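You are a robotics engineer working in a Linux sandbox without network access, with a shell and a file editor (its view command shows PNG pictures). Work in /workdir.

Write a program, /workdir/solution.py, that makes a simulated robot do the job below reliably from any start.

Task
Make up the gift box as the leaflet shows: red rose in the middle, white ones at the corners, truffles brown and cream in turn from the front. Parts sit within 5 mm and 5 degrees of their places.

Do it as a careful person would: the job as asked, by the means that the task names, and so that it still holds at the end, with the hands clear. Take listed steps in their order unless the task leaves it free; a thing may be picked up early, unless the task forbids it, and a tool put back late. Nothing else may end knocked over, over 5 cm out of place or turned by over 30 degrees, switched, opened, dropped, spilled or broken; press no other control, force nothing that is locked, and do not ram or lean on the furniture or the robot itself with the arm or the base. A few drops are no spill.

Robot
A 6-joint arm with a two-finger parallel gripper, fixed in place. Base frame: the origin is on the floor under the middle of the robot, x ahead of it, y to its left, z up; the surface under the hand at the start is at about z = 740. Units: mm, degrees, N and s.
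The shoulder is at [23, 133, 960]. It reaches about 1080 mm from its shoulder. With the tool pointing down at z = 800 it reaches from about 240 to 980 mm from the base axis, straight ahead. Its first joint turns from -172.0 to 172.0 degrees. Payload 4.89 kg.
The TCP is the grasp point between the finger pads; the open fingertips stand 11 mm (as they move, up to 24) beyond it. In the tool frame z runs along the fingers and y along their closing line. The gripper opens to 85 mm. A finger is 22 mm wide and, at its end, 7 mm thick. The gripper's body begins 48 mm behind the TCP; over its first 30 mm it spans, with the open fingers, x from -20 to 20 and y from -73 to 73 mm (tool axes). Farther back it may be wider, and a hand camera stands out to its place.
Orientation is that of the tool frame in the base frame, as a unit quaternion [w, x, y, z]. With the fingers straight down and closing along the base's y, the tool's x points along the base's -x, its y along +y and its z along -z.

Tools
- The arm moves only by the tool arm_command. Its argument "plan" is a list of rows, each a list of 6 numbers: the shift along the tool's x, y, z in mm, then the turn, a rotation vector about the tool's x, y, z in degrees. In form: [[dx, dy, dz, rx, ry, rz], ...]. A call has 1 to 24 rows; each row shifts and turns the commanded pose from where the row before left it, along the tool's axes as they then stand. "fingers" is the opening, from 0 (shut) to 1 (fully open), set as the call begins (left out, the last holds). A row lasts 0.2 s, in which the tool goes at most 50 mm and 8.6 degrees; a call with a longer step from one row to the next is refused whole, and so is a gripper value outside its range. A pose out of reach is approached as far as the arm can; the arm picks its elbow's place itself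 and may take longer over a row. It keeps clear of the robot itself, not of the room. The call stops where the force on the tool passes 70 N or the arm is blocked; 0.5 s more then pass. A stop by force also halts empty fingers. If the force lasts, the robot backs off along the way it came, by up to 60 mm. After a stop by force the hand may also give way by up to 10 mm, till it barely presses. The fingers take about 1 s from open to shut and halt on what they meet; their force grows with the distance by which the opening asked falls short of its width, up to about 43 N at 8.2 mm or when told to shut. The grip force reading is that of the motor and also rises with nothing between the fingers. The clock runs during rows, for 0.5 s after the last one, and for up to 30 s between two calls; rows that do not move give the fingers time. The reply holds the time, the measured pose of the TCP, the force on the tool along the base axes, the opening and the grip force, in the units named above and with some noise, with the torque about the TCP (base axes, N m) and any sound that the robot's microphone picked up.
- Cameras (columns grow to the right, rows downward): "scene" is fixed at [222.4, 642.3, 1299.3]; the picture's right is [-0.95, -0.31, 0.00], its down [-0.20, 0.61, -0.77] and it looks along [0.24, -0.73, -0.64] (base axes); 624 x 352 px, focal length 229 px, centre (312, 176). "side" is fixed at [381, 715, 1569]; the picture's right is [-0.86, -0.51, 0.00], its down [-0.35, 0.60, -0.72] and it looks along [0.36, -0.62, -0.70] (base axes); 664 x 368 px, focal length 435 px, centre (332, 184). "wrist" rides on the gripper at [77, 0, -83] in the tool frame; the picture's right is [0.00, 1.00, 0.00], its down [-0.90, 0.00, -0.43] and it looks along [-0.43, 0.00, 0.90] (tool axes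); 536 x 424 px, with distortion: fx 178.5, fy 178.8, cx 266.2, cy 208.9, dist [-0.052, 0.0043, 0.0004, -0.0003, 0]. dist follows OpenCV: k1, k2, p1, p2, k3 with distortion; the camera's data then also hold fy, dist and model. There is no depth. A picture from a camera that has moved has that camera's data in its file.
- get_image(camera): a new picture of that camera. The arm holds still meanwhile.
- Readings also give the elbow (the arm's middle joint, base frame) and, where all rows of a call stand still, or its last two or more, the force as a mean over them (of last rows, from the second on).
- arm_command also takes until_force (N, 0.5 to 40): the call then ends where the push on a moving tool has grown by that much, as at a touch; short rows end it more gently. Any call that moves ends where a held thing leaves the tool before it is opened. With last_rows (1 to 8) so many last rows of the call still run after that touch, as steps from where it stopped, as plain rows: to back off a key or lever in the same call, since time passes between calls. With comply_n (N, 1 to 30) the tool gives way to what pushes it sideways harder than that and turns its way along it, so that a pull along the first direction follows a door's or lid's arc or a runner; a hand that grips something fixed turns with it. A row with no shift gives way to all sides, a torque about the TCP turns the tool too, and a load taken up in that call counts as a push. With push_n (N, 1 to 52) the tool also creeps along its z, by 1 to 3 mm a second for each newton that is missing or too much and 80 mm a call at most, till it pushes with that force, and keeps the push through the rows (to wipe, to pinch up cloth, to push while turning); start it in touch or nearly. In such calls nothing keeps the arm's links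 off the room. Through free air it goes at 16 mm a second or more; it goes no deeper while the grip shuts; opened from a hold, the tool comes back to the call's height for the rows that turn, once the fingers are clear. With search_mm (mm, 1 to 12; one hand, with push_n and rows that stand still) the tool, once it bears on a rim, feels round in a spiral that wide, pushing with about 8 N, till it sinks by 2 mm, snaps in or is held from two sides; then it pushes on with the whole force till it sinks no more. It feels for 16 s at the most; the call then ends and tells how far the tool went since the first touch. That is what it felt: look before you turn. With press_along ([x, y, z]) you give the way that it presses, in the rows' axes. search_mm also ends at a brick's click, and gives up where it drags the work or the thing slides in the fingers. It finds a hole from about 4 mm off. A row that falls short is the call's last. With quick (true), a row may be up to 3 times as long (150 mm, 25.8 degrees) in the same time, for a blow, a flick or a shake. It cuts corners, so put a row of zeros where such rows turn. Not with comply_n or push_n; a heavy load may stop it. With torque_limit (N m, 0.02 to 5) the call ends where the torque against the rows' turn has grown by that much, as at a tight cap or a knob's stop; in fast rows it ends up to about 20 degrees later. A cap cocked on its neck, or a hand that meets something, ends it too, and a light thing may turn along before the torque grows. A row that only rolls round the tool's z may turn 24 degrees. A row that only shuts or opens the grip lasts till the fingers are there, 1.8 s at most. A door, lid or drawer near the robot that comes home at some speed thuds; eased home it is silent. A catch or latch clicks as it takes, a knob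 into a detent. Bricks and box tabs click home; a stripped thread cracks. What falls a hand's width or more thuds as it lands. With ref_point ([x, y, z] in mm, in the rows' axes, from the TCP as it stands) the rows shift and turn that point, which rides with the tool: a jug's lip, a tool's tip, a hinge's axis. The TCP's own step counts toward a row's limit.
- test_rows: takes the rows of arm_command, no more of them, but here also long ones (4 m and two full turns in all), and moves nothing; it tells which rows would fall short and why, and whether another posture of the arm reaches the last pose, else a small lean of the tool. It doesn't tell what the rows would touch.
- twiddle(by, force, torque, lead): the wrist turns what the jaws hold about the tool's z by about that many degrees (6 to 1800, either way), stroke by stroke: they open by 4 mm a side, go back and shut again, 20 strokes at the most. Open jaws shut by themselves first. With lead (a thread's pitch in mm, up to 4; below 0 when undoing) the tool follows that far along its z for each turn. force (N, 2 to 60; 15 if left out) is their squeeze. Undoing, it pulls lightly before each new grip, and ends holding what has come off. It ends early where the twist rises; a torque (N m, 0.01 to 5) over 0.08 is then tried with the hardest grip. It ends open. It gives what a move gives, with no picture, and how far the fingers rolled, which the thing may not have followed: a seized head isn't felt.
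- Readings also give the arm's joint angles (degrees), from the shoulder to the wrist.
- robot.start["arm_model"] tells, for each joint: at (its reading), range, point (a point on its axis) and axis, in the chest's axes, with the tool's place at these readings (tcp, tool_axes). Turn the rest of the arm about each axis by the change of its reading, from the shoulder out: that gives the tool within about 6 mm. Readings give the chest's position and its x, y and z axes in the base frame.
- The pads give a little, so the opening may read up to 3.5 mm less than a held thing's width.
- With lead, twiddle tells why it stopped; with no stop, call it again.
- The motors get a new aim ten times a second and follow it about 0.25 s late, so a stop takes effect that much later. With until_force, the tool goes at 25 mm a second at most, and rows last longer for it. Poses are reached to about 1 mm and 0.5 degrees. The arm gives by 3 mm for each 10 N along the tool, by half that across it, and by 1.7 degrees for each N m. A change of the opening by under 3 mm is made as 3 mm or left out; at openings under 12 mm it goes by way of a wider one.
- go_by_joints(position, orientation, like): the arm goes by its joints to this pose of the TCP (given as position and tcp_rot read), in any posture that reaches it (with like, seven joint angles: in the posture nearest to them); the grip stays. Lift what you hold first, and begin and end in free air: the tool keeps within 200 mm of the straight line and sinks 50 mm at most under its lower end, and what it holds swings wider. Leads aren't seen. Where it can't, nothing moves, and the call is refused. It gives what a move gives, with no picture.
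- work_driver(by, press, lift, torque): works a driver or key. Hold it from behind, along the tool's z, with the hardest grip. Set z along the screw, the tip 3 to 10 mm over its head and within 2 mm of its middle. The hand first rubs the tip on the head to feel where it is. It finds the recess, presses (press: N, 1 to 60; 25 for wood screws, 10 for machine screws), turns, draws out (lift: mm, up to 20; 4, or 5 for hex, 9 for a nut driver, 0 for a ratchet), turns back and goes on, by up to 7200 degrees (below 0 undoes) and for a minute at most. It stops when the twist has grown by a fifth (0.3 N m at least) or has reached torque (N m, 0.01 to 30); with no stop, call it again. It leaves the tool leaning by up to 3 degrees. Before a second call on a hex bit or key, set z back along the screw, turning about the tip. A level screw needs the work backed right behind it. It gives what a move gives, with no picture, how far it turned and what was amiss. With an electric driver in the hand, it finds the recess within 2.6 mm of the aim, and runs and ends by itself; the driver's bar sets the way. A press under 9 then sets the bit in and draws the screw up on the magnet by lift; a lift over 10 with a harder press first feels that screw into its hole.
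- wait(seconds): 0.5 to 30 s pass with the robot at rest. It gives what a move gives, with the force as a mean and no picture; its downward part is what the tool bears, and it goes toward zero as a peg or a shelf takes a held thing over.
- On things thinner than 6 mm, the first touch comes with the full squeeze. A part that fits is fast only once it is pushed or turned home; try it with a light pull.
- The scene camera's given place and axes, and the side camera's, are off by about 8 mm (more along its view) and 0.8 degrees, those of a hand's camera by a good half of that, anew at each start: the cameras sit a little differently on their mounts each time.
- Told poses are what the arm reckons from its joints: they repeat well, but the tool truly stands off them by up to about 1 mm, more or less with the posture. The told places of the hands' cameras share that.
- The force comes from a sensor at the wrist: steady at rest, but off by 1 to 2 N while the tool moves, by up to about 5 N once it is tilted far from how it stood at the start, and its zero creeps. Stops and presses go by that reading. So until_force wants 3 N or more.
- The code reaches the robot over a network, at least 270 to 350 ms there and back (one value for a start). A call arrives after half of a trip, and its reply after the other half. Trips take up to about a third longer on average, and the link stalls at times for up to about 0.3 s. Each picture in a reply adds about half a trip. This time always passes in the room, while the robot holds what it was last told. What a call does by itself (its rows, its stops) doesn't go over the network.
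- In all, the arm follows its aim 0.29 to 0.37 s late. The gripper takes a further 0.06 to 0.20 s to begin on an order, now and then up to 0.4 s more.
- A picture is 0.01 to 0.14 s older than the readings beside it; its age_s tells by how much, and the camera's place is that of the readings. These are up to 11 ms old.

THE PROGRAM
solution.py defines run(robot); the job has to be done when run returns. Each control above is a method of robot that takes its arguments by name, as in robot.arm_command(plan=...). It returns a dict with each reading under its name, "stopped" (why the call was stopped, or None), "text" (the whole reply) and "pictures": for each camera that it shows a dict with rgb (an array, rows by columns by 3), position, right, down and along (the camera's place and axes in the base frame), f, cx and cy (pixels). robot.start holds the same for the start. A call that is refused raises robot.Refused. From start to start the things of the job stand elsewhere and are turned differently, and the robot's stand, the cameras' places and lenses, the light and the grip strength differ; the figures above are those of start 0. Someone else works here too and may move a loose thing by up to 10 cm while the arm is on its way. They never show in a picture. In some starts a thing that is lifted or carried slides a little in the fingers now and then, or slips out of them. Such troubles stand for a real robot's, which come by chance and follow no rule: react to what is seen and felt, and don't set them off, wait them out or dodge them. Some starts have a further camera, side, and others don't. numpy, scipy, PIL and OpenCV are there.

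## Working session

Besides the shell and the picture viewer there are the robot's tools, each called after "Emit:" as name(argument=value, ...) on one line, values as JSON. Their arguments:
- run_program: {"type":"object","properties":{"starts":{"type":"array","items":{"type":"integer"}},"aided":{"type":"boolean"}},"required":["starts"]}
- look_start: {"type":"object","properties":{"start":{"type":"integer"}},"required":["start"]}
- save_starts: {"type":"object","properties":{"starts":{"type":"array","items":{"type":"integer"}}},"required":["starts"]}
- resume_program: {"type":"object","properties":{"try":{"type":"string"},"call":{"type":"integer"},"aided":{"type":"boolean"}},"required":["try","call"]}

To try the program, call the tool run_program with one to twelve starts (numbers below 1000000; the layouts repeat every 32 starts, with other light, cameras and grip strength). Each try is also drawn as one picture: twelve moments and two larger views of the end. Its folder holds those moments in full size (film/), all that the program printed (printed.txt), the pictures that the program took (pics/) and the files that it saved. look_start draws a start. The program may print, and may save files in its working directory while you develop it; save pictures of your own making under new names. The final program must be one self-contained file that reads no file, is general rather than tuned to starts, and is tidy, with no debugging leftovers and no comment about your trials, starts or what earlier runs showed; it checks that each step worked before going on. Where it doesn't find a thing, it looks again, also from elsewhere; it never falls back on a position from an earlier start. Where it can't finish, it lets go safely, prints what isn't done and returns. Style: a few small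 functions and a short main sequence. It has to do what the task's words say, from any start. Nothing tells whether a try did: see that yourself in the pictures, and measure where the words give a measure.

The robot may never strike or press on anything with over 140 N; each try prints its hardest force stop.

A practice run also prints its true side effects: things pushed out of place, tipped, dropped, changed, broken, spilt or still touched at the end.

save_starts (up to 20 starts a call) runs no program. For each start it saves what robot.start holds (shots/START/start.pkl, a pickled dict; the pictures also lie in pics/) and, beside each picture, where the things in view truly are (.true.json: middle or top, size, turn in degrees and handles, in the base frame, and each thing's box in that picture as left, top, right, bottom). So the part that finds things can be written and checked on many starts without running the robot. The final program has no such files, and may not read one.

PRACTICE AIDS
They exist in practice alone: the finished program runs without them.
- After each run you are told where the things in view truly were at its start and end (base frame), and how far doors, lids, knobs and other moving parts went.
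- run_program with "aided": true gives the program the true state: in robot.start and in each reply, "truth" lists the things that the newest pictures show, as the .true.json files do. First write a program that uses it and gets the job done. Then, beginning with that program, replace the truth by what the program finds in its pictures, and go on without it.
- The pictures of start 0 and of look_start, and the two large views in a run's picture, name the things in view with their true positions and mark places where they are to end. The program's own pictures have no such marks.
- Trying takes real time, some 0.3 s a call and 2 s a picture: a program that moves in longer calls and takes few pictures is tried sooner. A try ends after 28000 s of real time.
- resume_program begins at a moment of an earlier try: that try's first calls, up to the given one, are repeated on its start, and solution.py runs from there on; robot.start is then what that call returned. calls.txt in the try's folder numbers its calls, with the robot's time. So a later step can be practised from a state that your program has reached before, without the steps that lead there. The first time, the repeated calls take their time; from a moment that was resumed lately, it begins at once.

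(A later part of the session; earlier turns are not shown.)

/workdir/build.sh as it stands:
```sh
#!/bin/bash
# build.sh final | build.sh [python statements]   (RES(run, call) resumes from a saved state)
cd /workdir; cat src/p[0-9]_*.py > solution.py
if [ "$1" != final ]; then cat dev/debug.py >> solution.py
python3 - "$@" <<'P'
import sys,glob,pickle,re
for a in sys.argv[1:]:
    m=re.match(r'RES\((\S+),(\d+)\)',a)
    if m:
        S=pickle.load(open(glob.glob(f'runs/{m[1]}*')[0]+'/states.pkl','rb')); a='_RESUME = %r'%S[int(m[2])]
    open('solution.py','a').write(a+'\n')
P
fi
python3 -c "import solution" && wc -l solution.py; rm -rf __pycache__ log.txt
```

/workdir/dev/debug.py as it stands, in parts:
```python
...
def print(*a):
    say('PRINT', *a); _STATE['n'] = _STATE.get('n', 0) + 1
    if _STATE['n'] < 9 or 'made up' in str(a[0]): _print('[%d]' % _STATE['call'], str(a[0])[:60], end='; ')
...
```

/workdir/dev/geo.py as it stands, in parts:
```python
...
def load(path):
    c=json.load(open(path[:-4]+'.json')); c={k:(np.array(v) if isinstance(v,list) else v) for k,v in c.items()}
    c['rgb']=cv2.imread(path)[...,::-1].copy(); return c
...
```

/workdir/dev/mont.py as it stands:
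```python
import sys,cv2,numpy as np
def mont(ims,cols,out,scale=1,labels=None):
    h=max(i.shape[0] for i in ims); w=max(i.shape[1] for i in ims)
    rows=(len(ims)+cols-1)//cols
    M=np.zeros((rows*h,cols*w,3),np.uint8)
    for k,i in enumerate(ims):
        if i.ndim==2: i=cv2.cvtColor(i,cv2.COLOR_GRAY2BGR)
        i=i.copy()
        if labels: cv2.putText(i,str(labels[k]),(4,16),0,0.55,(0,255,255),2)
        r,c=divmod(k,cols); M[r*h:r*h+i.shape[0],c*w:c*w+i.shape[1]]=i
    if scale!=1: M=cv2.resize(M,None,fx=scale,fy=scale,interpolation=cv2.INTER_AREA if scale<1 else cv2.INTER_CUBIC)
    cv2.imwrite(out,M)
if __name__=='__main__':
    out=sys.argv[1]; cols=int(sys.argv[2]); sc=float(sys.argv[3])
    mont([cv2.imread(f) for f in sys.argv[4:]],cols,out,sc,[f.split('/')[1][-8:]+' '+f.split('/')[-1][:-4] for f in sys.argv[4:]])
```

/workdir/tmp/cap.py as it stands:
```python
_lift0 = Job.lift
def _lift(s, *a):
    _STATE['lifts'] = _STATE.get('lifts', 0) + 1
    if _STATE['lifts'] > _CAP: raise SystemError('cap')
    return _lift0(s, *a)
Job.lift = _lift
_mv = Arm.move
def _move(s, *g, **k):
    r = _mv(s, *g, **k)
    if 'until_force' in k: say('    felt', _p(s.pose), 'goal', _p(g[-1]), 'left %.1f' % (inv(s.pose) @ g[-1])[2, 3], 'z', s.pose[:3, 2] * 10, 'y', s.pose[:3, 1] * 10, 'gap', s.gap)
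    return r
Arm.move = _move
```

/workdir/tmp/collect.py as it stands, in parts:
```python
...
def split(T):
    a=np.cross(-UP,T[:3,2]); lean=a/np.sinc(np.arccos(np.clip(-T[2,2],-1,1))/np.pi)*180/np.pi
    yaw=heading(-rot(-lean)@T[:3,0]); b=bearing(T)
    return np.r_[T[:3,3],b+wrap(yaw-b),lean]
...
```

```bash
cd /workdir && cat src/p4_arm.py
```

```text
# ---------------------------------------------------------------- the arm

AXIS = np.array([60., 0, 960])      # the first joint, at the shoulder's height
MAST = 107                          # how far that joint turns before the arm meets its mast
CAMERA = np.array([77., 0, -82])    # in the tool frame
GRIPPER = [[12, y, 26] for y in (-16, 16)] + [[22, y, -45] for y in (-75, 75)]    # its outline when shut
CRUISE = TABLE + 225                # the TCP's height at which a load clears everything


class Trouble(Exception):
    """A step didn't go as it should."""


class Missing(Trouble):
    """A search has found nothing."""


class Astray(Trouble):
    """A part is neither in the hand nor in its place, but somewhere near a spot."""

    def __init__(self, text, spot):
        super().__init__(text)
        self.spot = spot


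def hand(position, yaw, lean=(0, 0, 0)):
    """A pose of the TCP with the fingers down, closing across yaw, and the camera behind them."""
    return frame(position, rot(lean) @ rot(UP * yaw) @ np.diag([-1., 1, -1]))


def posture(pose):
    """The first joint's angle at a pose, and the span from the shoulder to the forearm's end."""
    wrist = at(pose) - 242 * pose[:3, 2] - AXIS
    bearing = heading(wrist) - np.degrees(np.arcsin(134 / max(norm(wrist[:2]), 134)))
    side = unit(bearing + 90)
    link = np.cross(side, pose[:3, 2])
    return bearing, norm(wrist - 134 * side + 100 * link / norm(link))


def reachable(pose):
    """Within the arm's length, and short of the mast behind it."""
    bearing, span = posture(pose)
    return abs(bearing) < MAST and span < 808


def hard_way(pose):
    """The heading in which a pose lies out of reach: outward, or round towards the mast."""
    bearing = posture(pose)[0]
    return heading(at(pose) - AXIS) + 90 * np.sign(bearing) * (abs(bearing) >= MAST)


def leaned(pose):
    """The pose with the least lean that the arm needs to get there."""
    axis = -unit(hard_way(pose) + 90)
    poses = (frame(at(pose), rot(angle * axis) @ pose[:3, :3]) for angle in range(45))
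    return next((p for p in poses if reachable(p)), pose)


def coordinates(pose):
    """Position, yaw and lean, with the yaw counted so that the last joint stays in its range."""
    axis = np.cross(-UP, pose[:3, 2])
    lean = np.degrees(axis / np.sinc(np.arccos(np.clip(-pose[2, 2], -1, 1)) / np.pi))
    bearing = posture(pose)[0]
    return np.r_[at(pose), bearing + wrap(heading(-rot(-lean) @ pose[:3, 0]) - bearing), lean]


def twist(pose):
    """About the last joint's angle at a pose."""
    return posture(pose)[0] - coordinates(pose)[3]


def clearance(pose, gap, points):
    """The least distance from the hand to things that stand up to these points."""
    x, y, z = carry(inv(pose), points).T
    up = fingertip(gap) - z
    half_width = np.minimum(gap / 2 + np.interp(up, [6, 8, 38, 60], [7, 12.5, 12.5, 40]), 75)
    half_depth = np.interp(-z, [30, 48, 78, 80], [11, 20, 20, 40])
    to_fingers = np.maximum.reduce([abs(x) - half_depth, abs(y) - half_width, -up])
    to_camera = np.maximum(np.hypot(x - CAMERA[0], y) - 32, z - CAMERA[2] - 22)
    return np.minimum(to_fingers, to_camera).min()


def effort(pose, gap, points):
    """How awkward a pose of the hand is, by its lean, the wrist's twist and the lack of room."""
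    lean, turn = norm(coordinates(pose)[4:]), abs(twist(pose))
    if lean > 66 or turn > 165 or not all(reachable(p) and posture(p)[1] > 300 for p in (pose, pose @ flat(z=-45))):
        return np.inf
    return lean / 12 + turn / 60 - min(clearance(pose, gap, points), 12)


class Arm:
    def __init__(self, robot):
        self.robot, self.mount, self.gains = robot, np.eye(4), np.ones(3)
        self.offsets = []       # of the TCP's place, as the camera's data give it, from its readings
        self.load = None        # the held part's pose in the hand
        self.strength = 0       # the hardest squeeze so far
        self.read(robot.start)

    def read(self, reply):
        self.reading = frame(reply['position'], Rotation.from_quat(np.roll(reply['tcp_rot'], -1)).as_matrix())
        self.pose = shifted(self.reading, np.mean(self.offsets or [0], axis=0))
        self.gap, self.squeeze = reply['finger_gap'], reply['grasp_force']
        self.strength = max(self.strength, self.squeeze)
        if self.load is not None and not self.holding:      # the part may only have shifted to a narrower place
            load, self.load = self.load, None
            if not self.tighten():
                raise Astray('the part slipped out of the fingers', at(self.pose @ load))
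            self.load = load
        return reply

    @property
    def holding(self):
        return self.gap > .8 and self.squeeze > 1.5

    def move(self, *goals, step=42, **options):
        """Goes straight through the goals. Tells whether nothing stopped it."""
        marks, path = [coordinates(p) for p in (self.pose, *goals)], [self.pose]
        for a, b in zip(marks, marks[1:]):
            turn = abs(b[3] - a[3]) + norm(b[4:] - a[4:])
            count = int(np.ceil(max(norm(b[:3] - a[:3]) / step, turn / 8)))
            path += [hand(q[:3], q[3], q[4:]) for q in np.linspace(a, b, count + 1)[1:]]
        rows = [np.r_[at(d), rotvec(d[:3, :3])].tolist() for d in (inv(a) @ b for a, b in zip(path, path[1:]))]
        for i in range(0, len(rows), 24):
            stopped = self.read(self.robot.arm_command(plan=rows[i:i + 24], **options))['stopped']
            if stopped:     # a part that only shifts in the fingers stops the call too
                return 'left the tool' in stopped and len(goals) == 1 and self.move(*goals, step=step, **options)
        return True

    def go(self, *goals, **options):
        """A move through free air, which has to arrive."""
        if not self.move(*goals, **options) or norm(at(self.pose) - at(goals[-1])) > 12:
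            raise Trouble('the arm fell short of its goal')

    def travel(self, goal, cruise=CRUISE):
        """Up to a safe height, across and down to the goal. Long ways keep to the nearer end's radius."""
        distance = apart(at(self.pose), at(goal))
        if distance < 25 and abs(twist(goal) - twist(self.pose)) < 25:
            return self.go(goal)
        way = [shifted(p, UP * max(cruise - p[2, 3], 0)) for p in (self.pose, goal)]
        near, far = sorted(way, key=lambda p: norm(at(p)[:2]))
        excess = norm(at(far)[:2]) - norm(at(near)[:2])
        if excess > 60 and distance > excess + 60:
            way.insert(1, shifted(far, -excess * unit(posture(far)[0])))
        self.go(*map(leaned, way), goal)

    def settle(self, goal):
        """Takes up what a move has left over."""
        for _ in range(3):
            error = inv(self.pose) @ goal
            if norm(at(error)[:2]) < .5 and norm(at(error)) < 1.5 and norm(rotvec(error[:3, :3])) < .3:
                return
            self.go(goal, step=10)

    def lower(self, goal, step=5, force=4):
        """Goes slowly until it touches something. Gives the height that is left."""
        self.move(goal, step=step, until_force=force)
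        return self.pose[2, 3] - goal[2, 3]

    def enter(self, goal, depth):
        """Lines up over an opening that deep and goes in until it touches. Gives the height that is left."""
        entry = shifted(goal, UP * (depth + 5))
        if self.lower(entry, step=3) < 2:
            self.settle(entry)
            self.lower(goal, step=np.clip(depth / 14, 1, 2.5))
        return self.pose[2, 3] - goal[2, 3]

    def rise(self, height, step=42):
        self.go(leaned(shifted(self.pose, UP * height)), step=step)

    def grip(self, gap):
        self.read(self.robot.arm_command(plan=[[0.] * 6], fingers=gap / 85))

    def tighten(self):
        self.grip(max(self.gap - 5, 0))
        return self.holding

    def seize(self, gap, width):
        """Closes to an opening. Tells whether the fingers then hold a thing of about that width."""
        self.grip(gap)
        return (self.holding or gap > 0 and self.tighten()) and abs(self.gap - width) < 2 + width / 6

    def release(self, by):
        self.load = None
        self.grip(min(self.gap + by, 85))
        self.go(leaned(self.pose @ flat(z=-40)), step=15)

    def look(self):
        picture = self.robot.get_image(camera='wrist')['pictures']['wrist']
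        self.offsets.append(picture['position'] - carry(self.reading, CAMERA))
        self.pose = shifted(self.reading, self.offsets[-1])
        return View(picture, self.pose, self.gap, self.mount, self.gains)

    def look_at(self, point, height, yaw=None, off=5, lean=0):
        """A picture from over a point, or from as near as the arm gets. The point lies off degrees ahead."""
        if yaw is None:
            yaw = heading(point) + np.clip(wrap(coordinates(self.pose)[3] - heading(point)), -160, 140)
        axes = hand(point, yaw, lean * unit(yaw))[:3, :3]
        pose = frame(point - axes @ (height * rot(-off * Y)[:, 2] + CAMERA), axes)
        while not reachable(pose):
            pose = shifted(pose, -5 * unit(hard_way(pose)))
        self.travel(pose)
        return self.look()
```

```bash
cd /workdir && cat src/p6_bench.py
```

```text
# ---------------------------------------------------------------- finding things

@dataclass(eq=False)
class Sighting:
    shape: Shape
    pose: np.ndarray
    support: float
    failures: int = 0       # of the hand to take the thing


class Bench:
    """What the camera has found: the box, the parts in it and the loose ones around it."""

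    def __init__(self, arm):
        self.arm, self.box, self.built, self.loose = arm, None, {}, []
        self.last = {}          # for each shape, where one was last looked for
        self.roses = []         # where roses have been seen; they stand together

    def find_box(self, least):
        """Finds the box from high up, and a first guess at how the camera sits on the hand and its colour cast."""
        self.arm.mount, self.arm.gains, shape = np.eye(4), np.ones(3), replace(BOX, colour='light')
        ahead = heading(at(self.arm.pose if self.box is None else self.box))
        for turn in (0, -30, 30, -60, 60, 15, -15, 45, -45):
            spot = flat(*740 * unit(ahead + turn)[:2], TABLE)
            view = self.arm.look_at(at(spot), 430, ahead + turn)
            found = [f for z in (0, -18, 18) for f in shape.search(view, shifted(spot, UP * z), 300, slack=FREE)]
            pose, support = max(found, key=lambda f: f[1], default=(None, 0))
            if support > least:
                pose = pose @ flat(yaw=180 * (pose[:3, 1] @ at(pose) < 0))
                self.arm.mount, self.box = calibrate([view], BOX, [pose])
                return self.balance([view])
        raise Trouble('the box is not in sight')

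    def balance(self, views):
        paint = np.vstack([view.pixels(view.project(carry(self.box, BOX.patches))) for view in views])
        self.arm.gains = (PAINT * self.arm.gains / np.median(paint, axis=0)) ** 1.2

    def calibrate(self):
        """Finds how the camera sits on the hand and its colour cast, from views all round the box."""
        for least in (.65, .8, .7):
            self.find_box(least)
            views = []
            for height, yaw, lean, x in ((240, 90, 0, 0), (240, -90, 0, 0), (150, -45, -15, 0), (170, 0, 0, 50),
                                         (170, 0, 0, -50), (150, 45, 15, 0)):
                middle = carry(self.box, [x, 0, BOX.top])
                views.append(self.arm.look_at(middle, height, yaw_of(self.box) + 90 + yaw, lean=lean))
                found = BOX.search(views[-1], self.box, 25, 5, FREE)[:1] or [(self.box, 0)]
                self.arm.mount, self.box = calibrate(views, BOX, [self.box] * (len(views) - 1) + [found[0][0]])
                if min(BOX.fit(view, self.box, KNOWN)[1] for view in views) < .6:
                    break
            else:
                self.home = self.box
                return self.balance(views)
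        raise Trouble('the views of the box disagree')

    def on_table(self, pose):
        """Whether a place is neither in the box nor on the leaflet behind it."""
        x, y, _ = abs(carry(inv(self.box), at(pose)))
        across, back, _ = carry(inv(self.home), at(pose))
        return (x > 134 or y > 97) and back < 135 + 1.2 * max(abs(across) - 150, 0)

    def survey(self, parts, radius=800, turn=0):
        """Looks over the whole table for these parts."""
        wanted = {part.shape: part.foot for part in parts if part.shape.grain > 1} | {PLATE: 0}
        self.loose = [s for s in self.loose if s.shape not in wanted]
        for offset in (27, 9, -9, -27, -45):
            azimuth = heading(at(self.home)) + offset + turn
            spot = radius * unit(azimuth) + UP * TABLE
            view = self.arm.look_at(spot, 390, azimuth - 90, off=0)
            for shape, foot in wanted.items():
                for pose, support in shape.search(view, frame(spot + UP * foot), 380, count=6):
                    if support > .6 and self.on_table(pose):
                        self.note(Sighting(shape, pose, support - apart(at(pose), spot) / 3000))
        roses = self.sightings(RED.shape, WHITE.shape, PINK.shape)
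        self.roses += [at(rose.pose) for rose in roses]
        self.loose = [s for s in self.loose if s not in roses or apart(at(s.pose), np.median(self.roses, axis=0)) < 250]
        for plate in self.sightings(PLATE)[:1]:
            self.note_beside(plate, parts)

    def note(self, new):
        same = [s for s in self.loose if s.shape is new.shape and apart(at(s.pose), at(new.pose)) < 35]
        self.loose = [s for s in self.loose if s not in same] + [max([new, *same], key=lambda s: s.support)]

    def sightings(self, *shapes):
        """The likeliest first, and among sure ones the nearest."""
        return sorted((s for s in self.loose if s.shape in shapes),
                      key=lambda s: (s.failures, -min(s.support, .75), norm(at(s.pose))))

    def look_closely(self, shape, pose, radius=130):
        """The pose of a thing that should be near this one, from straight above it; or None."""
        height = max(TABLE + 250 - pose[2, 3] - shape.top, 150)
        for rise in (0, 110):
            for _ in range(3):
                view = self.arm.look_at(carry(pose, UP * shape.top), height + rise)
                found = [p for p, support in shape.search(view, pose, radius)
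                         if support > .65 and self.on_table(p) == self.on_table(pose)]
                if not found:
                    break
                nearest = min(found, key=lambda p: apart(at(p), at(pose)) // 20)
                shift, pose, rise = apart(at(nearest), at(pose)), nearest, 0
                if shift < 12:
                    return pose
        return None

    def confirm(self, sighting):
        pose = self.look_closely(sighting.shape, sighting.pose)
        self.last[sighting.shape] = sighting.pose if pose is None else pose
        if pose is None:
            self.loose.remove(sighting)
        else:
            sighting.pose, sighting.support = pose, 1
        return pose is not None

    def locate(self, part, parts):
        """A fresh sighting of a part. Looks over the table again, from elsewhere, where it's missing."""
        for again in ((740, 9), (860, -9), None):
            for sighting in self.sightings(part.shape, part.boxed):
                if self.confirm(sighting):
                    return sighting
            if again:
                self.survey(parts, *again)
                self.note_around(part, 3 * again[1])
        if part.block and part.shape in self.last:
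            raise Astray(f'no {part.name} stands upright', at(self.last[part.shape]))
        raise Missing(f'no {part.name} is in sight')

    def note_beside(self, sighting, parts):
        """Notes the parts that wait next to a thing, whose x is taken to point away from the robot."""
        base = sighting.pose @ flat(yaw=180 * (sighting.pose[:3, 0] @ at(sighting.pose) < 0))
        for part in parts:
            if part.beside[:1] == (sighting.shape,) and not self.sightings(part.shape):
                lift = UP * (TABLE + part.foot - base[2, 3])
                self.loose += [Sighting(part.shape, shifted(base @ spot, lift), 1) for spot in part.beside[1:]]

    def note_around(self, part, turn):
        """Notes guesses for a small part, which is easily missed from afar: among the roses, or near its last spot."""
        if isinstance(part.shape, Head) and self.roses:
            middle = frame(np.median(self.roses, axis=0))
        elif part.beside and part.shape in self.last:
            middle = self.last[part.shape]
        else:
            return
        guesses = (shifted(middle, 75 * unit(turn + angle)) for angle in (0, 120, 240))
        self.loose += [Sighting(part.shape, pose, .4) for pose in guesses if self.on_table(pose)]

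    def obstacles(self, but=None):
        """Points on the tops of all things but the one at this pose, and on the leaflet."""
        leaflet = [[x, 150 + .5 * z, z] for x in range(-260, 261, 20) for z in range(0, 261, 20)]
        loose = [carry(s.pose, s.shape.points) for s in self.loose if s.pose is not but and s.support > .7]
        loose += [carry(s.pose, HOLDER) for s in self.sightings(PAPER)]
        roses = [at(s.pose) for s in self.sightings(RED.shape, WHITE.shape, PINK.shape) if s.support > .7]
        loose += [(a + b) / 2 + STAND for a, b in product(roses, roses)]
        built = [carry(self.box @ pose, step.part.shape.points) for step, pose in self.built.items()]
        return np.vstack([carry(self.home, leaflet), carry(self.box, BOX.points), *loose, *built])

    def see_box(self, view):
        """Updates the box's pose from a view. Tells whether it was there."""
        for step, pose in self.built.items():
            if isinstance(step.part.shape, Head):
                view.cover(step.part.shape.corners(self.box @ pose))
        found = [BOX.fit(view, self.box, least=.2)]
        if found[0][1] < .75:
            found += BOX.search(view, self.box, 130, 45)
        pose, support = max(found, key=lambda f: f[1])
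        if support > .6:
            self.box = pose
        return support > .6

    def see_built(self, view, step, slack=KNOWN):
        for other, pose in self.built.items():
            if other.base is step:
                view.cover(other.part.shape.corners(self.box @ pose))
        pose, support = step.part.boxed.fit(view, self.box @ self.built[step], slack, least=.2)
        if support > .5:
            self.built[step] = inv(self.box) @ pose
        return support > .5

    def view_from_side(self, spot, turn, side, part):
        """A picture of a spot on the table, without the hand and the known things that are like a part."""
        yaw = heading(spot) + turn
        view = self.arm.look_at(np.r_[spot[:2], TABLE] + 130 * side * unit(yaw + 90), 300, yaw, off=7)
        view.cover(carry(view.tool, GRIPPER))
        alike = (BROWN, CREAM) if isinstance(part.block, Ball) else (part,)
        others = [s.pose for s in self.sightings(*(other.shape for other in alike)) if s.support > .7]
        for pose in others + [self.box @ pose for step, pose in self.built.items() if step.part in alike]:
            view.cover(carry(pose @ part.block.middle, part.block.corners))
        return view

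    def hunt(self, part, spot):
        """The pose of the middle of a part that has fallen near a spot."""
        self.arm.rise(40)
        self.arm.grip(0)
        self.see_box(self.arm.look_at(carry(self.box, UP * BOX.top), 260))
        centre, aside = spot, part.block.stray * unit(heading(spot) + 90)
        for turn, further in ((45, aside), (20, -aside), (70, 0), (55, 0)):
            views = [self.view_from_side(centre, turn - back, side, part)
                     for back, side in ((0, 1), (0, -1), (45, 0), (90, -1), (90, 1))]
            middle, score = part.block.find(views, part.shape, self.box, centre)
            if score > .6 and apart(at(middle), centre) < 90:
                return middle
            centre = at(middle) if score > .6 else spot + further
        raise Missing(f'the fallen {part.name} is not in sight')

    def place(self, step):
        """Where a step's part belongs, in the base frame."""
        return self.box @ self.built.get(step.base, np.eye(4)) @ step.place

    def accept(self, step, pose):
        """Counts a step's part as built if this pose of it is that of its place."""
        shape, error = step.part.shape, inv(self.place(step)) @ pose
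        turn = rot(UP * (wrap(yaw_of(error), shape.period) - yaw_of(error))) @ error[:3, :3]
        if norm(carry(error, UP * shape.top)[:2]) < step.part.play and abs(error[2, 3]) < 6 and norm(rotvec(turn)) < 5:
            self.built[step] = inv(self.box) @ self.place(step)
        return step in self.built
```

```bash
cd /workdir && python3 - <<'P'
import glob,json,cv2,sys
sys.path.insert(0,'dev')
from mont import mont
F=sorted(glob.glob('runs/092_start364/pics/*_wrist.json'),key=lambda f:int(f.split('/')[-1].split('_')[0]))
calls=[l.split()[0] for l in open('runs/092_start364/calls.txt') if 'get_image' in l]
ims=[];lab=[]
for f,c in zip(F[-len(calls):],calls):
    if 270<int(c)<305: print(c,f.split('/')[-1],json.load(open(f))['position'])
    if 285<int(c)<450 : ims.append(cv2.imread(f[:-4]+'png')[130:330,166:366]); lab.append(c)
mont(ims,8,'tmp/a.png',1,lab)
P
```

```text
274 315_wrist.json [692.7, -104.9, 978.0]
284 326_wrist.json [752.1, -107.0, 999.3]
286 328_wrist.json [495.1, 95.3, 988.7]
289 331_wrist.json [505.3, 17.9, 937.4]
298 341_wrist.json [795.9, -184.1, 1005.3]
303 346_wrist.json [796.4, -183.6, 1007.3]
```

View /workdir/tmp/a.png

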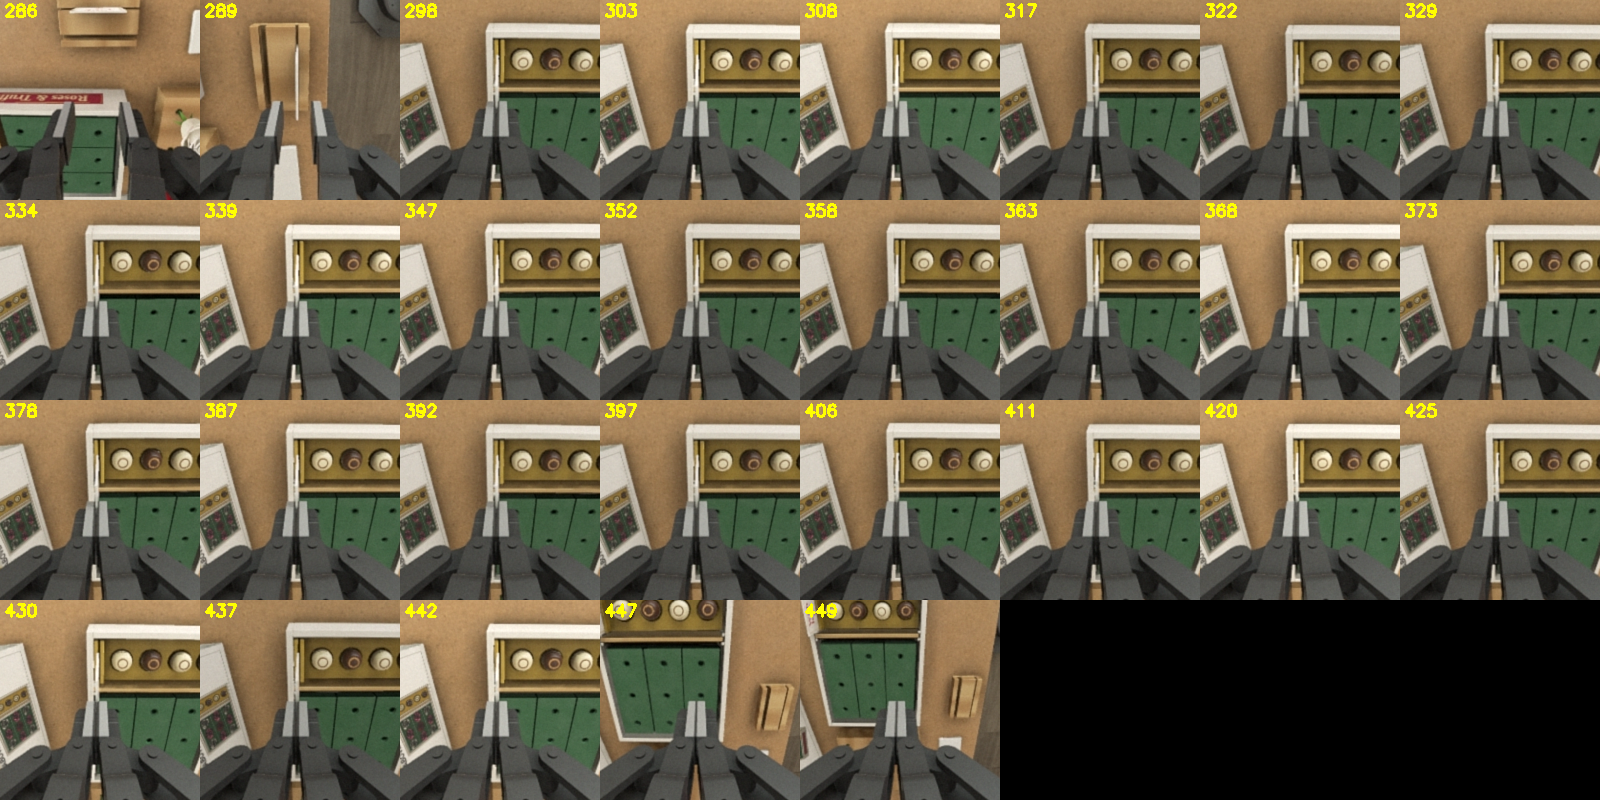

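```bash
cd /workdir && python3 - <<'P'
import glob,json,cv2,sys
sys.path.insert(0,'dev')
from mont import mont
d='runs/092_start364/pics/'
R=lambda n,y0,y1,x0,x1,s: cv2.resize(cv2.imread(d+f'{n}_wrist.png')[y0:y1,x0:x1],None,fx=s,fy=s,interpolation=cv2.INTER_CUBIC)
ims=[R(496,60,220,100,260,3),R(498,60,220,100,260,3),R(341,160,256,220,316,5),R(491,160,256,220,316,5),R(328,100,196,220,316,5),R(331,160,256,220,316,5)]
mont(ims,3,'tmp/a.png',1,[447,449,298,442,286,289])
P
sed -n '283,312p' runs/092_start364/calls.txt | tr '\n' ';'; cat dev/debug.py | cut -c1-200
```

```text
283 661.6 s arm_command;284 662.0 s get_image;285 666.0 s arm_command;286 666.3 s get_image;287 668.0 s arm_command;288 672.5 s arm_command;289 672.8 s get_image;290 675.4 s arm_command;291 676.6 s arm_command;292 677.9 s arm_command;293 679.2 s arm_command;294 683.8 s arm_command;295 685.6 s arm_command;296 687.3 s arm_command;297 690.7 s arm_command;298 691.1 s get_image;299 692.5 s arm_command;300 697.3 s arm_command;301 698.7 s arm_command;302 700.0 s arm_command;303 700.3 s get_image;304 701.7 s arm_command;305 706.7 s arm_command;306 708.1 s arm_command;307 709.4 s arm_command;308 709.7 s get_image;309 711.2 s arm_command;310 716.0 s arm_command;311 717.2 s arm_command;312 718.4 s arm_command;

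# ================= development logging
import pickle, time, traceback
np.set_printoptions(precision=1, suppress=True, linewidth=200)
_LOG = open('log.txt', 'w'); _PICS = {}; _STATE = dict(call=0, truth=None, t=0)
def say(*a):
    _LOG.write('[%d %.0fs] ' % (_STATE['call'], _STATE['t']) + ' '.join(str(x) for x in a) + '\n'); _LOG.flush()
def _p(T):
    if T is None: return 'None'
    tilt = np.degrees(np.arccos(min(1, abs(T[2, 2]))))
    return '(%.1f %.1f %.1f y%.1f%s)' % (*T[:3, 3], yaw_of(T), ' t%.1f' % tilt if tilt > .3 else '')
class _Robot:
    def __init__(s, r): s.r = r; s.start = r.start; s.Refused = r.Refused
    def arm_command(s, **k):
        _STATE['call'] += 1; r = s.r.arm_command(**k); _STATE['t'] = r['time']
        if r['stopped'] or 'sound' in r['text'] or 'thud' in r['text']: say('   STOP', (r['stopped'] or '')[:60], r['text'][r['text'].find('sound'):][:60] if 'sound' in r['text'] else '', r['position'
        if 'fingers' in k: say('   grip %.1f -> %.1f f%.1f F%s' % (k['fingers'] * 85, r['finger_gap'], r['grasp_force'], r['wrist_force']))
        return r
    def get_image(s, **k):
        _STATE['call'] += 1; r = s.r.get_image(**k); _STATE['truth'] = r.get('truth'); return r
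_print = print
def print(*a):
    say('PRINT', *a); _STATE['n'] = _STATE.get('n', 0) + 1
    if _STATE['n'] < 9 or 'made up' in str(a[0]): _print('[%d]' % _STATE['call'], str(a[0])[:60], end='; ')
_look = Arm.look
def _lk(s):
    v = _look(s); j = _STATE['job']
    _PICS[_STATE['call']] = dict(gains=s.gains, tool=s.pose, gap=s.gap, mount=s.mount, truth=_STATE['truth'], box=j.bench.box, held=s.load,
                                 built=[(k.part.name, p) for k, p in j.bench.built.items()])
    return v
Arm.look = _lk
def _fmt(x):
    if isinstance(x, np.ndarray) and x.shape == (4, 4): return _p(x)
    if isinstance(x, (tuple, list)): return '[' + ' '.join(_fmt(y) for y in x[:3]) + ']'
    if isinstance(x, Shape): return x.colour
    if isinstance(x, Part): return x.name
    if isinstance(x, Step): return x.part.name
    if isinstance(x, Sighting): return x.shape.colour + _p(x.pose) + '%.2f' % x.support
    if isinstance(x, (float, np.floating)): return '%.2f' % x
    if isinstance(x, View): return 'v'
    return str(x)
def _wrap(cls, name, extra=None, pre=False):
    if not hasattr(cls, name): return
    f = getattr(cls, name)
    def g(s, *a, **k):
        if pre: say(name.upper(), *map(_fmt, a))
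        r = f(s, *a, **k)
        if not pre or extra: say(' ', name, *map(_fmt, a), '->', _fmt(r), extra(s, *a) if extra else '')
        return r
    setattr(cls, name, g)
def _wrapfit(cls):
    f = cls.fit; depth = [0]
    def g(s, view, pose, *a, **k):
        r = f(s, view, pose, *a, **k)
        if not _STATE.get('searching') and not (s is BOX and a and a[0] is KNOWN): say('    fit', s.colour, 'by', _p(inv(pose) @ r[0]), '%.2f' % r[1])
        return r
    cls.fit = g
    h = cls.search
    def k(s, *a, **kw):
        _STATE['searching'] = 1; r = h(s, *a, **kw); _STATE['searching'] = 0
        if a[2] < 290: say('    search', s.colour, _fmt(r))
        return r
    cls.search = k
_wrapfit(Shape); _wrapfit(Head); _wrapfit(Strip)
_wrap(Bench, 'find_box', lambda s, *a: _p(s.box)); _wrap(Bench, 'calibrate', lambda s: _p(s.box) + str(at(s.arm.mount)) + str(rotvec(s.arm.mount[:3, :3])))
_wrap(Bench, 'survey', lambda s, *a: ' '.join(_fmt(x) for x in s.loose))
_wrap(Bench, 'see_built', lambda s, v, st, *a: _p(s.built.get(st)))
_wrap(Job, 'plan_grip'); _wrap(Job, 'aim', lambda s, *a: str(at(s.arm.load))); _wrap(Job, 'plant')
_wrap(Arm, 'enter')
_se = stem_end
def stem_end(v, p):
    r = _se(v, p); say('    stem', r); return r

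for _n in ('install', 'pull', 'put', 'inspect', 'put_back', 'lift', 'set_down', 'straighten'): _wrap(Job, _n, pre=True)
_tv = Arm.travel
def _travel(s, goal, *a, **k):
    if norm(coordinates(goal)[4:]) > 20: say('   lean goal', _p(goal), 'tw %.0f' % twist(goal))
    return _tv(s, goal, *a, **k)
Arm.travel = _travel
_wrap(Bench, 'hunt', lambda s, p, *a: _tr(p)); _wrap(Job, 'stands_ready')
_ins = Job.install
_SHAPES = [BOX, PLATE] + [p.shape for p in (DIVIDER, LINER, BAR, INSERT, CARD, BROWN, CREAM, RED, WHITE, PINK)]
_SAVED = {}; _RESUME = None
def _dump(s):
    b = s.bench
    _SAVED[_STATE['call']] = pickle.dumps(dict(strength=s.arm.strength, gains=s.arm.gains, n=len(s.todo), mount=s.arm.mount, offsets=s.arm.offsets, box=b.box, home=b.home, built={s._all.index(k): p fo
        loose=[(_SHAPES.index(x.shape), x.pose, x.support) for x in b.loose], last={_SHAPES.index(k): p for k, p in b.last.items() if k in _SHAPES}))
    pickle.dump(_SAVED, open('states.pkl', 'wb'))
def _restore(s):
    r = pickle.loads(_RESUME); b = s.bench; s.arm.mount, s.arm.offsets, b.box, b.home = r['mount'], r['offsets'], r['box'], r['home']
    s.arm.gains = r.get('gains', np.ones(3)); s.arm.strength = r.get('strength', 35); s.arm.read(s.arm.robot.start); b.built = {s._all[i]: p for i, p in r['built'].items()}; b.loose = [Sighting(_SHAPE
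    b.last = {_SHAPES[i]: p for i, p in r.get('last', {}).items()}
    s.todo[:] = s._all[len(s._all) - r['n']:]
    b.calibrate = lambda: None; sv = b.survey
    def once(*a): b.survey = sv
    b.survey = once
def _inst(s, step):
    _dump(s)
    if len(s._all) - len(s.todo) >= _LAST: raise Trouble('dev stop')
    try: return _ins(s, step)
    except Trouble as t:
        if step.part.block or 'dev' in str(t): raise
        print('SKIP', t)
        if s.arm.load is not None: raise
Job.install = _inst
_init = Job.__init__
def _in(s, r):
    _STATE['job'] = s; _init(s, r); s._all = list(s.todo)
    if _RESUME: _restore(s)
_LAST = 99
Job.__init__ = _in
_run = run
def run(robot):
    t = time.time()
    try: _run(_Robot(robot))
    except Exception: say(traceback.format_exc()); _print(traceback.format_exc()[-300:])
    pickle.dump(_PICS, open('pics.pkl', 'wb')); say('END real %.0f s' % (time.time() - t))
def _tr(part):
    return [(np.round(t['centre']).tolist(), t['tilt']) for t in _STATE['truth'] or [] if part.name.split()[-1] in t['name']]
def _truth(name, p):
    return min([t for t in _STATE['truth'] if name in t['name']], key=lambda t: norm(np.array(t['centre']) - p))
```

View /workdir/tmp/a.png

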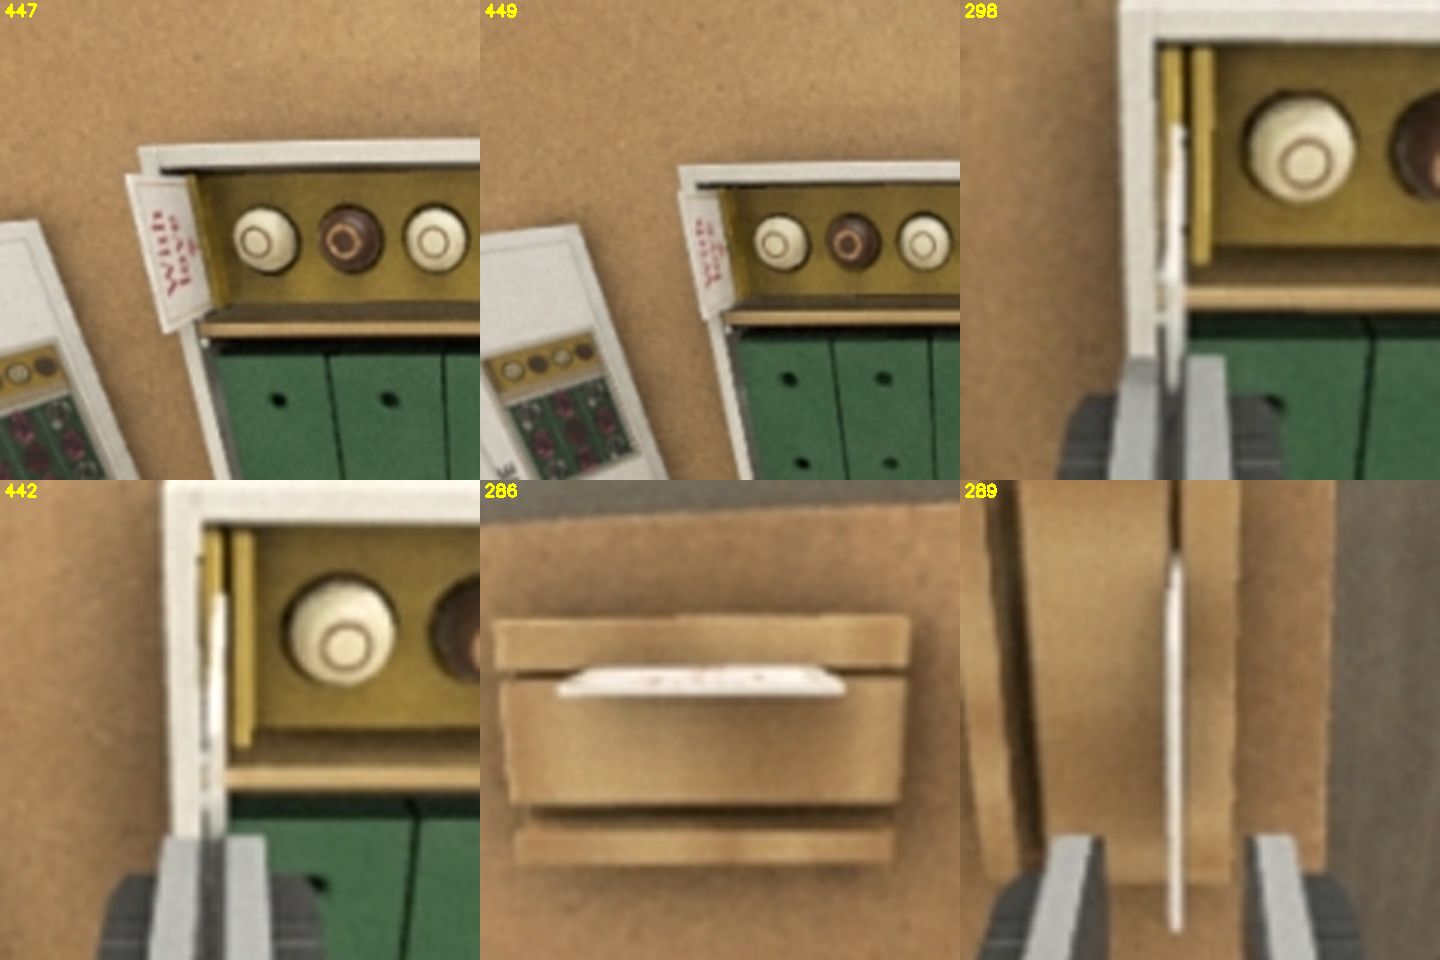

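```bash
cd /workdir && ./build.sh "_LAST=11" && sed -n '/^_mv/,$p' tmp/cap.py >> solution.py
```

```text
1554 solution.py
```

Emit:
run_program(starts=[364], aided=true)

```text
start 364: the program ran to its end; ended at 793 s after 373 calls; force stops 0; side effects: none; picture: runs/093_start364/film.png
truly, at the start (base frame, mm): wooden gift box middle [720.0, -11.0, 770.0], turned -93.0 degrees; plywood divider middle [542.0, 92.0, 771.0], turned -2.0 degrees; plastic liner middle [578.0, -288.0, 758.0], turned -93.0 degrees; foam bar middle [809.0, -218.0, 762.0], turned -3.0 degrees; foam bar middle [794.0, -303.0, 762.0], turned -8.0 degrees; foam bar middle [780.0, -467.0, 762.0], turned -97.0 degrees; short rose middle [734.0, 353.0, 795.0], turned -92.0 degrees; short rose middle [810.0, 352.0, 795.0], turned -52.0 degrees; short rose middle [653.0, 206.0, 795.0], turned -12.0 degrees; short rose middle [727.0, 203.0, 795.0], turned 28.0 degrees; short rose middle [805.0, 197.0, 795.0], turned 68.0 degrees; short rose middle [655.0, 356.0, 795.0], turned 108.0 degrees; short rose middle [805.0, 275.0, 795.0], turned 148.0 degrees; short rose middle [654.0, 279.0, 795.0], turned -172.0 degrees; short rose middle [730.0, 276.0, 795.0], turned -132.0 degrees; truffle insert middle [623.0, -474.0, 765.0], turned 55.0 degrees
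truly, at the end (base frame, mm): wooden gift box middle [720.0, -11.0, 770.0], turned -93.0 degrees; plywood divider middle [717.0, -67.0, 773.0], turned -93.0 degrees; plastic liner middle [722.0, 28.0, 766.0], turned -93.0 degrees; foam bar middle [668.0, 30.0, 774.0], turned -93.0 degrees; foam bar middle [779.0, 25.0, 774.0], turned 87.0 degrees; foam bar middle [723.0, 27.0, 774.0], turned -93.0 degrees; short rose middle [734.0, 353.0, 795.0], turned -92.0 degrees; short rose middle [810.0, 352.0, 795.0], turned -52.0 degrees; short rose middle [653.0, 206.0, 795.0], turned -12.0 degrees; short rose middle [727.0, 203.0, 795.0], turned 28.0 degrees; short rose middle [805.0, 197.0, 795.0], turned 68.0 degrees; short rose middle [655.0, 356.0, 795.0], turned 108.0 degrees; short rose middle [805.0, 275.0, 795.0], turned 148.0 degrees; short rose middle [654.0, 279.0, 795.0], turned -172.0 degrees; short rose middle [730.0, 276.0, 795.0], turned -132.0 degrees; truffle insert middle [717.0, -107.0, 773.0], turned -93.0 degrees
[119] foam bar: the foam bar is no longer there; [310] card: the card does not go in; [372] Stopped, because dev stop. Not done:;
```

```bash
cd /workdir && cp tmp/final_v11.py solution.py; sed -n '/INSTALL card/,$p' runs/093_start364/log.txt | grep -v "search" | cut -c1-170 | sed 's/z \[.*//' | head -120
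```

```text
[255 581s] INSTALL card
[257 585s]   plan_grip card pale(508.8 94.7 746.5 y-2.1)1.00 -> [(508.8 94.7 810.8 y-92.1) (508.8 94.7 746.5 y-2.1)] 
[258 588s]    grip 20.0 -> 20.0 f0.0 F[0.0, 0.2, 0.3]
[260 592s]     fit pale by (0.0 0.0 0.0 y-0.0) 1.00
[261 595s]     felt (509.9 93.9 836.0 y-92.1) goal (508.8 94.7 835.8 y-92.1) left 0.2 
[263 601s]     felt (508.3 94.9 810.8 y-92.1) goal (508.8 94.7 810.8 y-92.1) left -0.0 
[263 601s]   enter (508.8 94.7 810.8 y-92.1) 20 -> -0.01 
[264 602s]    grip 0.0 -> 1.6 f21.6 F[-0.2, 0.0, 0.2]
[265 604s] PUT card
[267 607s]     fit white by (-0.2 0.1 0.0 y-0.2) 1.00
[267 607s]     fit gold by (0.2 -0.0 0.0 y0.2) 0.71
[267 607s]   see_built v insert -> True (95.7 0.9 8.0 y0.1)
[269 614s]     felt (798.7 -109.1 867.7 y-93.0) goal (798.5 -108.5 867.3 y-92.7) left 0.4 
[273 620s]    STOP stopped in row 7: the force on the tool changed by as much a  [797.7, -110.0, 864.8] [0.4, 0.2, 1.4] [0.01, 0.04, -0.03] 1.6
[273 620s]     felt (798.7 -108.5 865.0 y-92.5) goal (798.5 -108.5 848.3 y-92.7) left 16.7 
[273 620s]   enter (798.5 -108.5 848.3 y-92.7) 14 -> 16.68 
[276 623s]     fit white by (0.0 -0.0 0.0 y-0.0) 1.00
[276 623s]     fit gold by (-0.0 0.2 0.0 y0.0) 0.75
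[276 623s]   see_built v insert -> True (95.7 1.1 8.0 y0.1)
[278 629s]     felt (799.8 -108.2 866.6 y-92.6 t0.3) goal (799.3 -108.1 867.3 y-92.7) left -0.7 
[282 635s]    STOP stopped in row 7: the force on the tool changed by as much a  [798.8, -110.1, 864.8] [0.7, -0.4, 1.2] [0.07, 0.06, -0.02] 1.6
[282 635s]     felt (799.8 -108.6 865.0 y-93.0) goal (799.3 -108.1 848.3 y-92.7) left 16.7 
[282 635s]   enter (799.3 -108.1 848.3 y-92.7) 14 -> 16.69 
[285 638s]     fit white by (-0.0 -0.0 0.0 y0.1) 1.00
[285 638s]     fit gold by (0.0 -0.1 0.0 y-0.1) 0.80
[285 638s]   see_built v insert -> True (95.7 1.0 8.0 y0.0)
[287 644s]     felt (798.8 -109.3 866.8 y-92.5 t0.5) goal (798.3 -109.0 867.3 y-92.7) left -0.5 
[291 650s]    STOP stopped in row 7: the force on the tool changed by as much a  [797.3, -110.9, 864.9] [0.1, -0.4, 1.0] [0.09, -0.03, -0.03] 1.6
[291 650s]     felt (798.3 -109.4 865.1 y-92.4) goal (798.3 -109.0 848.3 y-92.7) left 16.8 
[291 650s]   enter (798.3 -109.0 848.3 y-92.7) 14 -> 16.78 
[294 653s]     fit white by (-0.1 -0.0 0.0 y0.1) 0.99
[294 653s]     fit gold by (0.1 0.0 0.0 y-0.1) 0.69
[294 653s]   see_built v insert -> True (95.9 1.0 8.0 y-0.1)
[296 660s]     felt (799.8 -109.7 867.0 y-93.1 t0.4) goal (799.8 -109.7 867.3 y-92.7) left -0.3 
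[300 666s]    STOP stopped in row 6: the force on the tool changed by as much a  [798.9, -111.4, 864.7] [-0.1, -0.1, 0.8] [0.07, -0.02, -0.02] 1.6
[300 666s]     felt (799.9 -109.9 864.9 y-92.5) goal (799.8 -109.7 848.3 y-92.7) left 16.6 
[300 666s]   enter (799.8 -109.7 848.3 y-92.7) 14 -> 16.59 
[303 669s]     fit white by (0.1 0.2 0.0 y-0.0) 1.00
[303 669s]     fit gold by (0.2 -0.0 0.0 y0.1) 0.71
[303 669s]   see_built v insert -> True (96.1 1.0 8.0 y-0.0)
[305 676s]     felt (798.6 -107.8 866.1 y-92.5 t0.4) goal (798.1 -107.9 867.3 y-92.7) left -1.2 
[309 682s]    STOP stopped in row 7: the force on the tool changed by as much a  [797.7, -109.5, 864.7] [0.3, -0.2, 0.6] [0.02, 0.05, -0.02] 1.6
[309 682s]     felt (798.7 -108.0 864.9 y-92.4) goal (798.1 -107.9 848.3 y-92.7) left 16.6 
[309 682s]   enter (798.1 -107.9 848.3 y-92.7) 14 -> 16.58 
[310 683s] PRINT card: the card does not go in
[310 683s] PUT card
[312 684s]     fit white by (0.1 -0.3 0.0 y0.1) 1.00
[312 684s]     fit gold by (-0.4 0.1 0.0 y-0.1) 0.75
[312 684s]   see_built v insert -> True (95.7 1.1 8.0 y-0.1)
[314 691s]     felt (799.1 -109.3 866.6 y-92.6) goal (799.0 -108.7 867.3 y-92.8) left -0.7 
[318 697s]    STOP stopped in row 7: the force on the tool changed by as much a  [798.3, -111.3, 865.0] [0.3, 0.3, 1.8] [-0.06, 0.06, -0.04] 1.6
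[318 697s]     felt (799.3 -109.8 865.2 y-93.1 t0.4) goal (799.0 -108.7 848.3 y-92.8) left 16.9 
[318 697s]   enter (799.0 -108.7 848.3 y-92.8) 14 -> 16.88 
[321 699s]     fit white by (-0.1 0.1 0.0 y-0.1) 1.00
[321 699s]     fit gold by (0.2 -0.0 0.0 y-0.0) 0.74
[321 699s]   see_built v insert -> True (95.9 1.1 8.0 y-0.2)
[323 706s]     felt (798.8 -108.8 866.8 y-93.1) goal (799.4 -108.6 867.3 y-92.9) left -0.5 
[327 712s]    STOP stopped in row 7: the force on the tool changed by as much a  [798.5, -110.8, 865.1] [0.5, -0.3, 1.2] [0.01, 0.01, -0.03] 1.6
[327 712s]     felt (799.5 -109.3 865.3 y-92.5 t0.4) goal (799.4 -108.6 848.3 y-92.9) left 17.0 
[327 712s]   enter (799.4 -108.6 848.3 y-92.9) 14 -> 16.98 
[330 715s]     fit white by (-0.1 0.4 0.0 y-0.1) 1.00
[330 715s]     fit gold by (-0.3 -0.0 0.0 y0.1) 0.75
[330 715s]   see_built v insert -> True (95.6 1.0 8.0 y-0.1)
[332 721s]     felt (798.2 -109.1 866.6 y-93.1 t0.3) goal (798.6 -109.2 867.3 y-93.0) left -0.7 
[336 727s]    STOP stopped in row 6: the force on the tool changed by as much a  [797.2, -110.4, 864.9] [0.7, 0.0, 1.1] [0.03, 0.04, -0.05] 1.6
[336 727s]     felt (798.2 -108.9 865.1 y-93.1 t0.3) goal (798.6 -109.2 848.3 y-93.0) left 16.8 
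[336 727s]   enter (798.6 -109.2 848.3 y-93.0) 14 -> 16.78 
[339 730s]     fit white by (-0.2 -0.6 0.0 y0.2) 0.99
[339 730s]     fit gold by (0.2 -0.1 0.0 y-0.1) 0.66
[339 730s]   see_built v insert -> True (95.8 1.0 8.0 y-0.2)
[341 737s]     felt (799.5 -110.2 866.4 y-93.1 t0.4) goal (799.7 -109.5 867.3 y-92.8) left -0.9 
[345 743s]    STOP stopped in row 7: the force on the tool changed by as much a  [799.4, -111.3, 865.1] [-0.4, 0.1, 1.5] [0.03, -0.02, -0.02] 1.6
[345 743s]     felt (800.4 -109.8 865.3 y-92.6) goal (799.7 -109.5 848.3 y-92.8) left 17.0 
[345 743s]   enter (799.7 -109.5 848.3 y-92.8) 14 -> 16.99 
[348 745s]     fit white by (0.1 0.4 0.0 y-0.2) 1.00
[348 745s]     fit gold by (0.0 0.1 0.0 y0.0) 0.77
[348 745s]   see_built v insert -> True (95.8 1.1 8.0 y-0.2)
[350 752s]     felt (798.3 -108.3 866.7 y-93.1 t0.4) goal (798.0 -107.8 867.3 y-93.0) left -0.6 
[354 760s]    STOP stopped in row 19: the force on the tool changed by as much   [796.8, -109.3, 852.9] [0.0, -0.1, 1.4] [0.04, -0.02, -0.03] 1.6
[354 760s]     felt (797.8 -107.8 853.1 y-93.1) goal (798.0 -107.8 848.3 y-93.0) left 4.8 
[354 760s]   enter (798.0 -107.8 848.3 y-93.0) 14 -> 4.79 
[355 762s]    grip 13.6 -> 14.0 f0.0 F[0.1, -0.1, 0.5]
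[356 763s] INSPECT card
[358 766s]     fit white by (-0.2 -0.2 0.0 y0.1) 0.89
[358 766s]     fit gold by (0.2 0.0 0.0 y0.3) 0.75
[358 766s]   see_built v insert [4. 4. 0. 0. 0. 4.] -> True (96.0 1.1 8.0 y0.1)
[358 766s]     fit pale by (1.4 -0.0 2.2 y-0.1 t3.1) 1.00
[360 768s]     fit white by (0.4 0.4 0.0 y-0.1) 0.90
[360 768s]     fit gold by (-0.2 -0.1 0.0 y-0.1) 0.75
[360 768s]   see_built v insert [4. 4. 0. 0. 0. 4.] -> True (95.8 1.0 8.0 y0.1)
[360 768s]     fit pale by (1.6 -0.0 2.0 y-0.0 t3.6) 1.00
[360 768s] STRAIGHTEN card
[361 770s]    grip 20.0 -> 20.0 f0.1 F[0.3, 0.1, 0.0]
[363 774s]     felt (798.9 -108.5 875.7 y-92.6 t0.4) goal (799.1 -108.8 875.3 y-92.7) left 0.4 
[365 780s]     felt (798.9 -108.4 850.2 y-93.1) goal (799.1 -108.8 850.3 y-92.7) left -0.1 
[365 780s]   enter (799.1 -108.8 850.3 y-92.7) 20 -> -0.11 
[366 782s]    grip 0.0 -> 1.6 f21.9 F[0.0, 0.3, 0.4]
[368 786s]    STOP stopped in row 5: the force on the tool changed by as much a  [798.2, -110.6, 850.0] [-0.2, 0.2, 0.5] [0.0, 0.02, -0.04] 1.6
[368 786s]     felt (799.2 -109.1 850.2 y-92.8) goal (799.1 -108.8 848.3 y-92.7) left 1.9 
[369 787s]    grip 13.6 -> 14.0 f0.0 F[0.1, 0.1, 0.2]
[370 789s] INSPECT card
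[372 791s]     fit white by (-0.6 -0.5 0.0 y0.2) 0.90
[372 791s]     fit gold by (0.2 0.7 0.0 y-0.1) 0.74
[372 791s]   see_built v insert [4. 4. 0. 0. 0. 4.] -> True (96.0 1.8 8.0 y-0.1)
[372 791s]     fit pale by (0.2 0.0 0.3 y0.3 t0.6) 1.00
[372 791s]     fit pale by (0.9 0.0 0.0 y0.5) 1.00
[372 791s]   see_built v card [4. 4. 0. 0. 0. 4.] -> True (94.9 83.1 46.0 y90.4)
[372 791s] PRINT Stopped, because dev stop. Not done: red rose, white rose, white rose, white rose, white rose, pink rose, pink rose, pink rose, pink rose
[373 793s] END real 390 s
```

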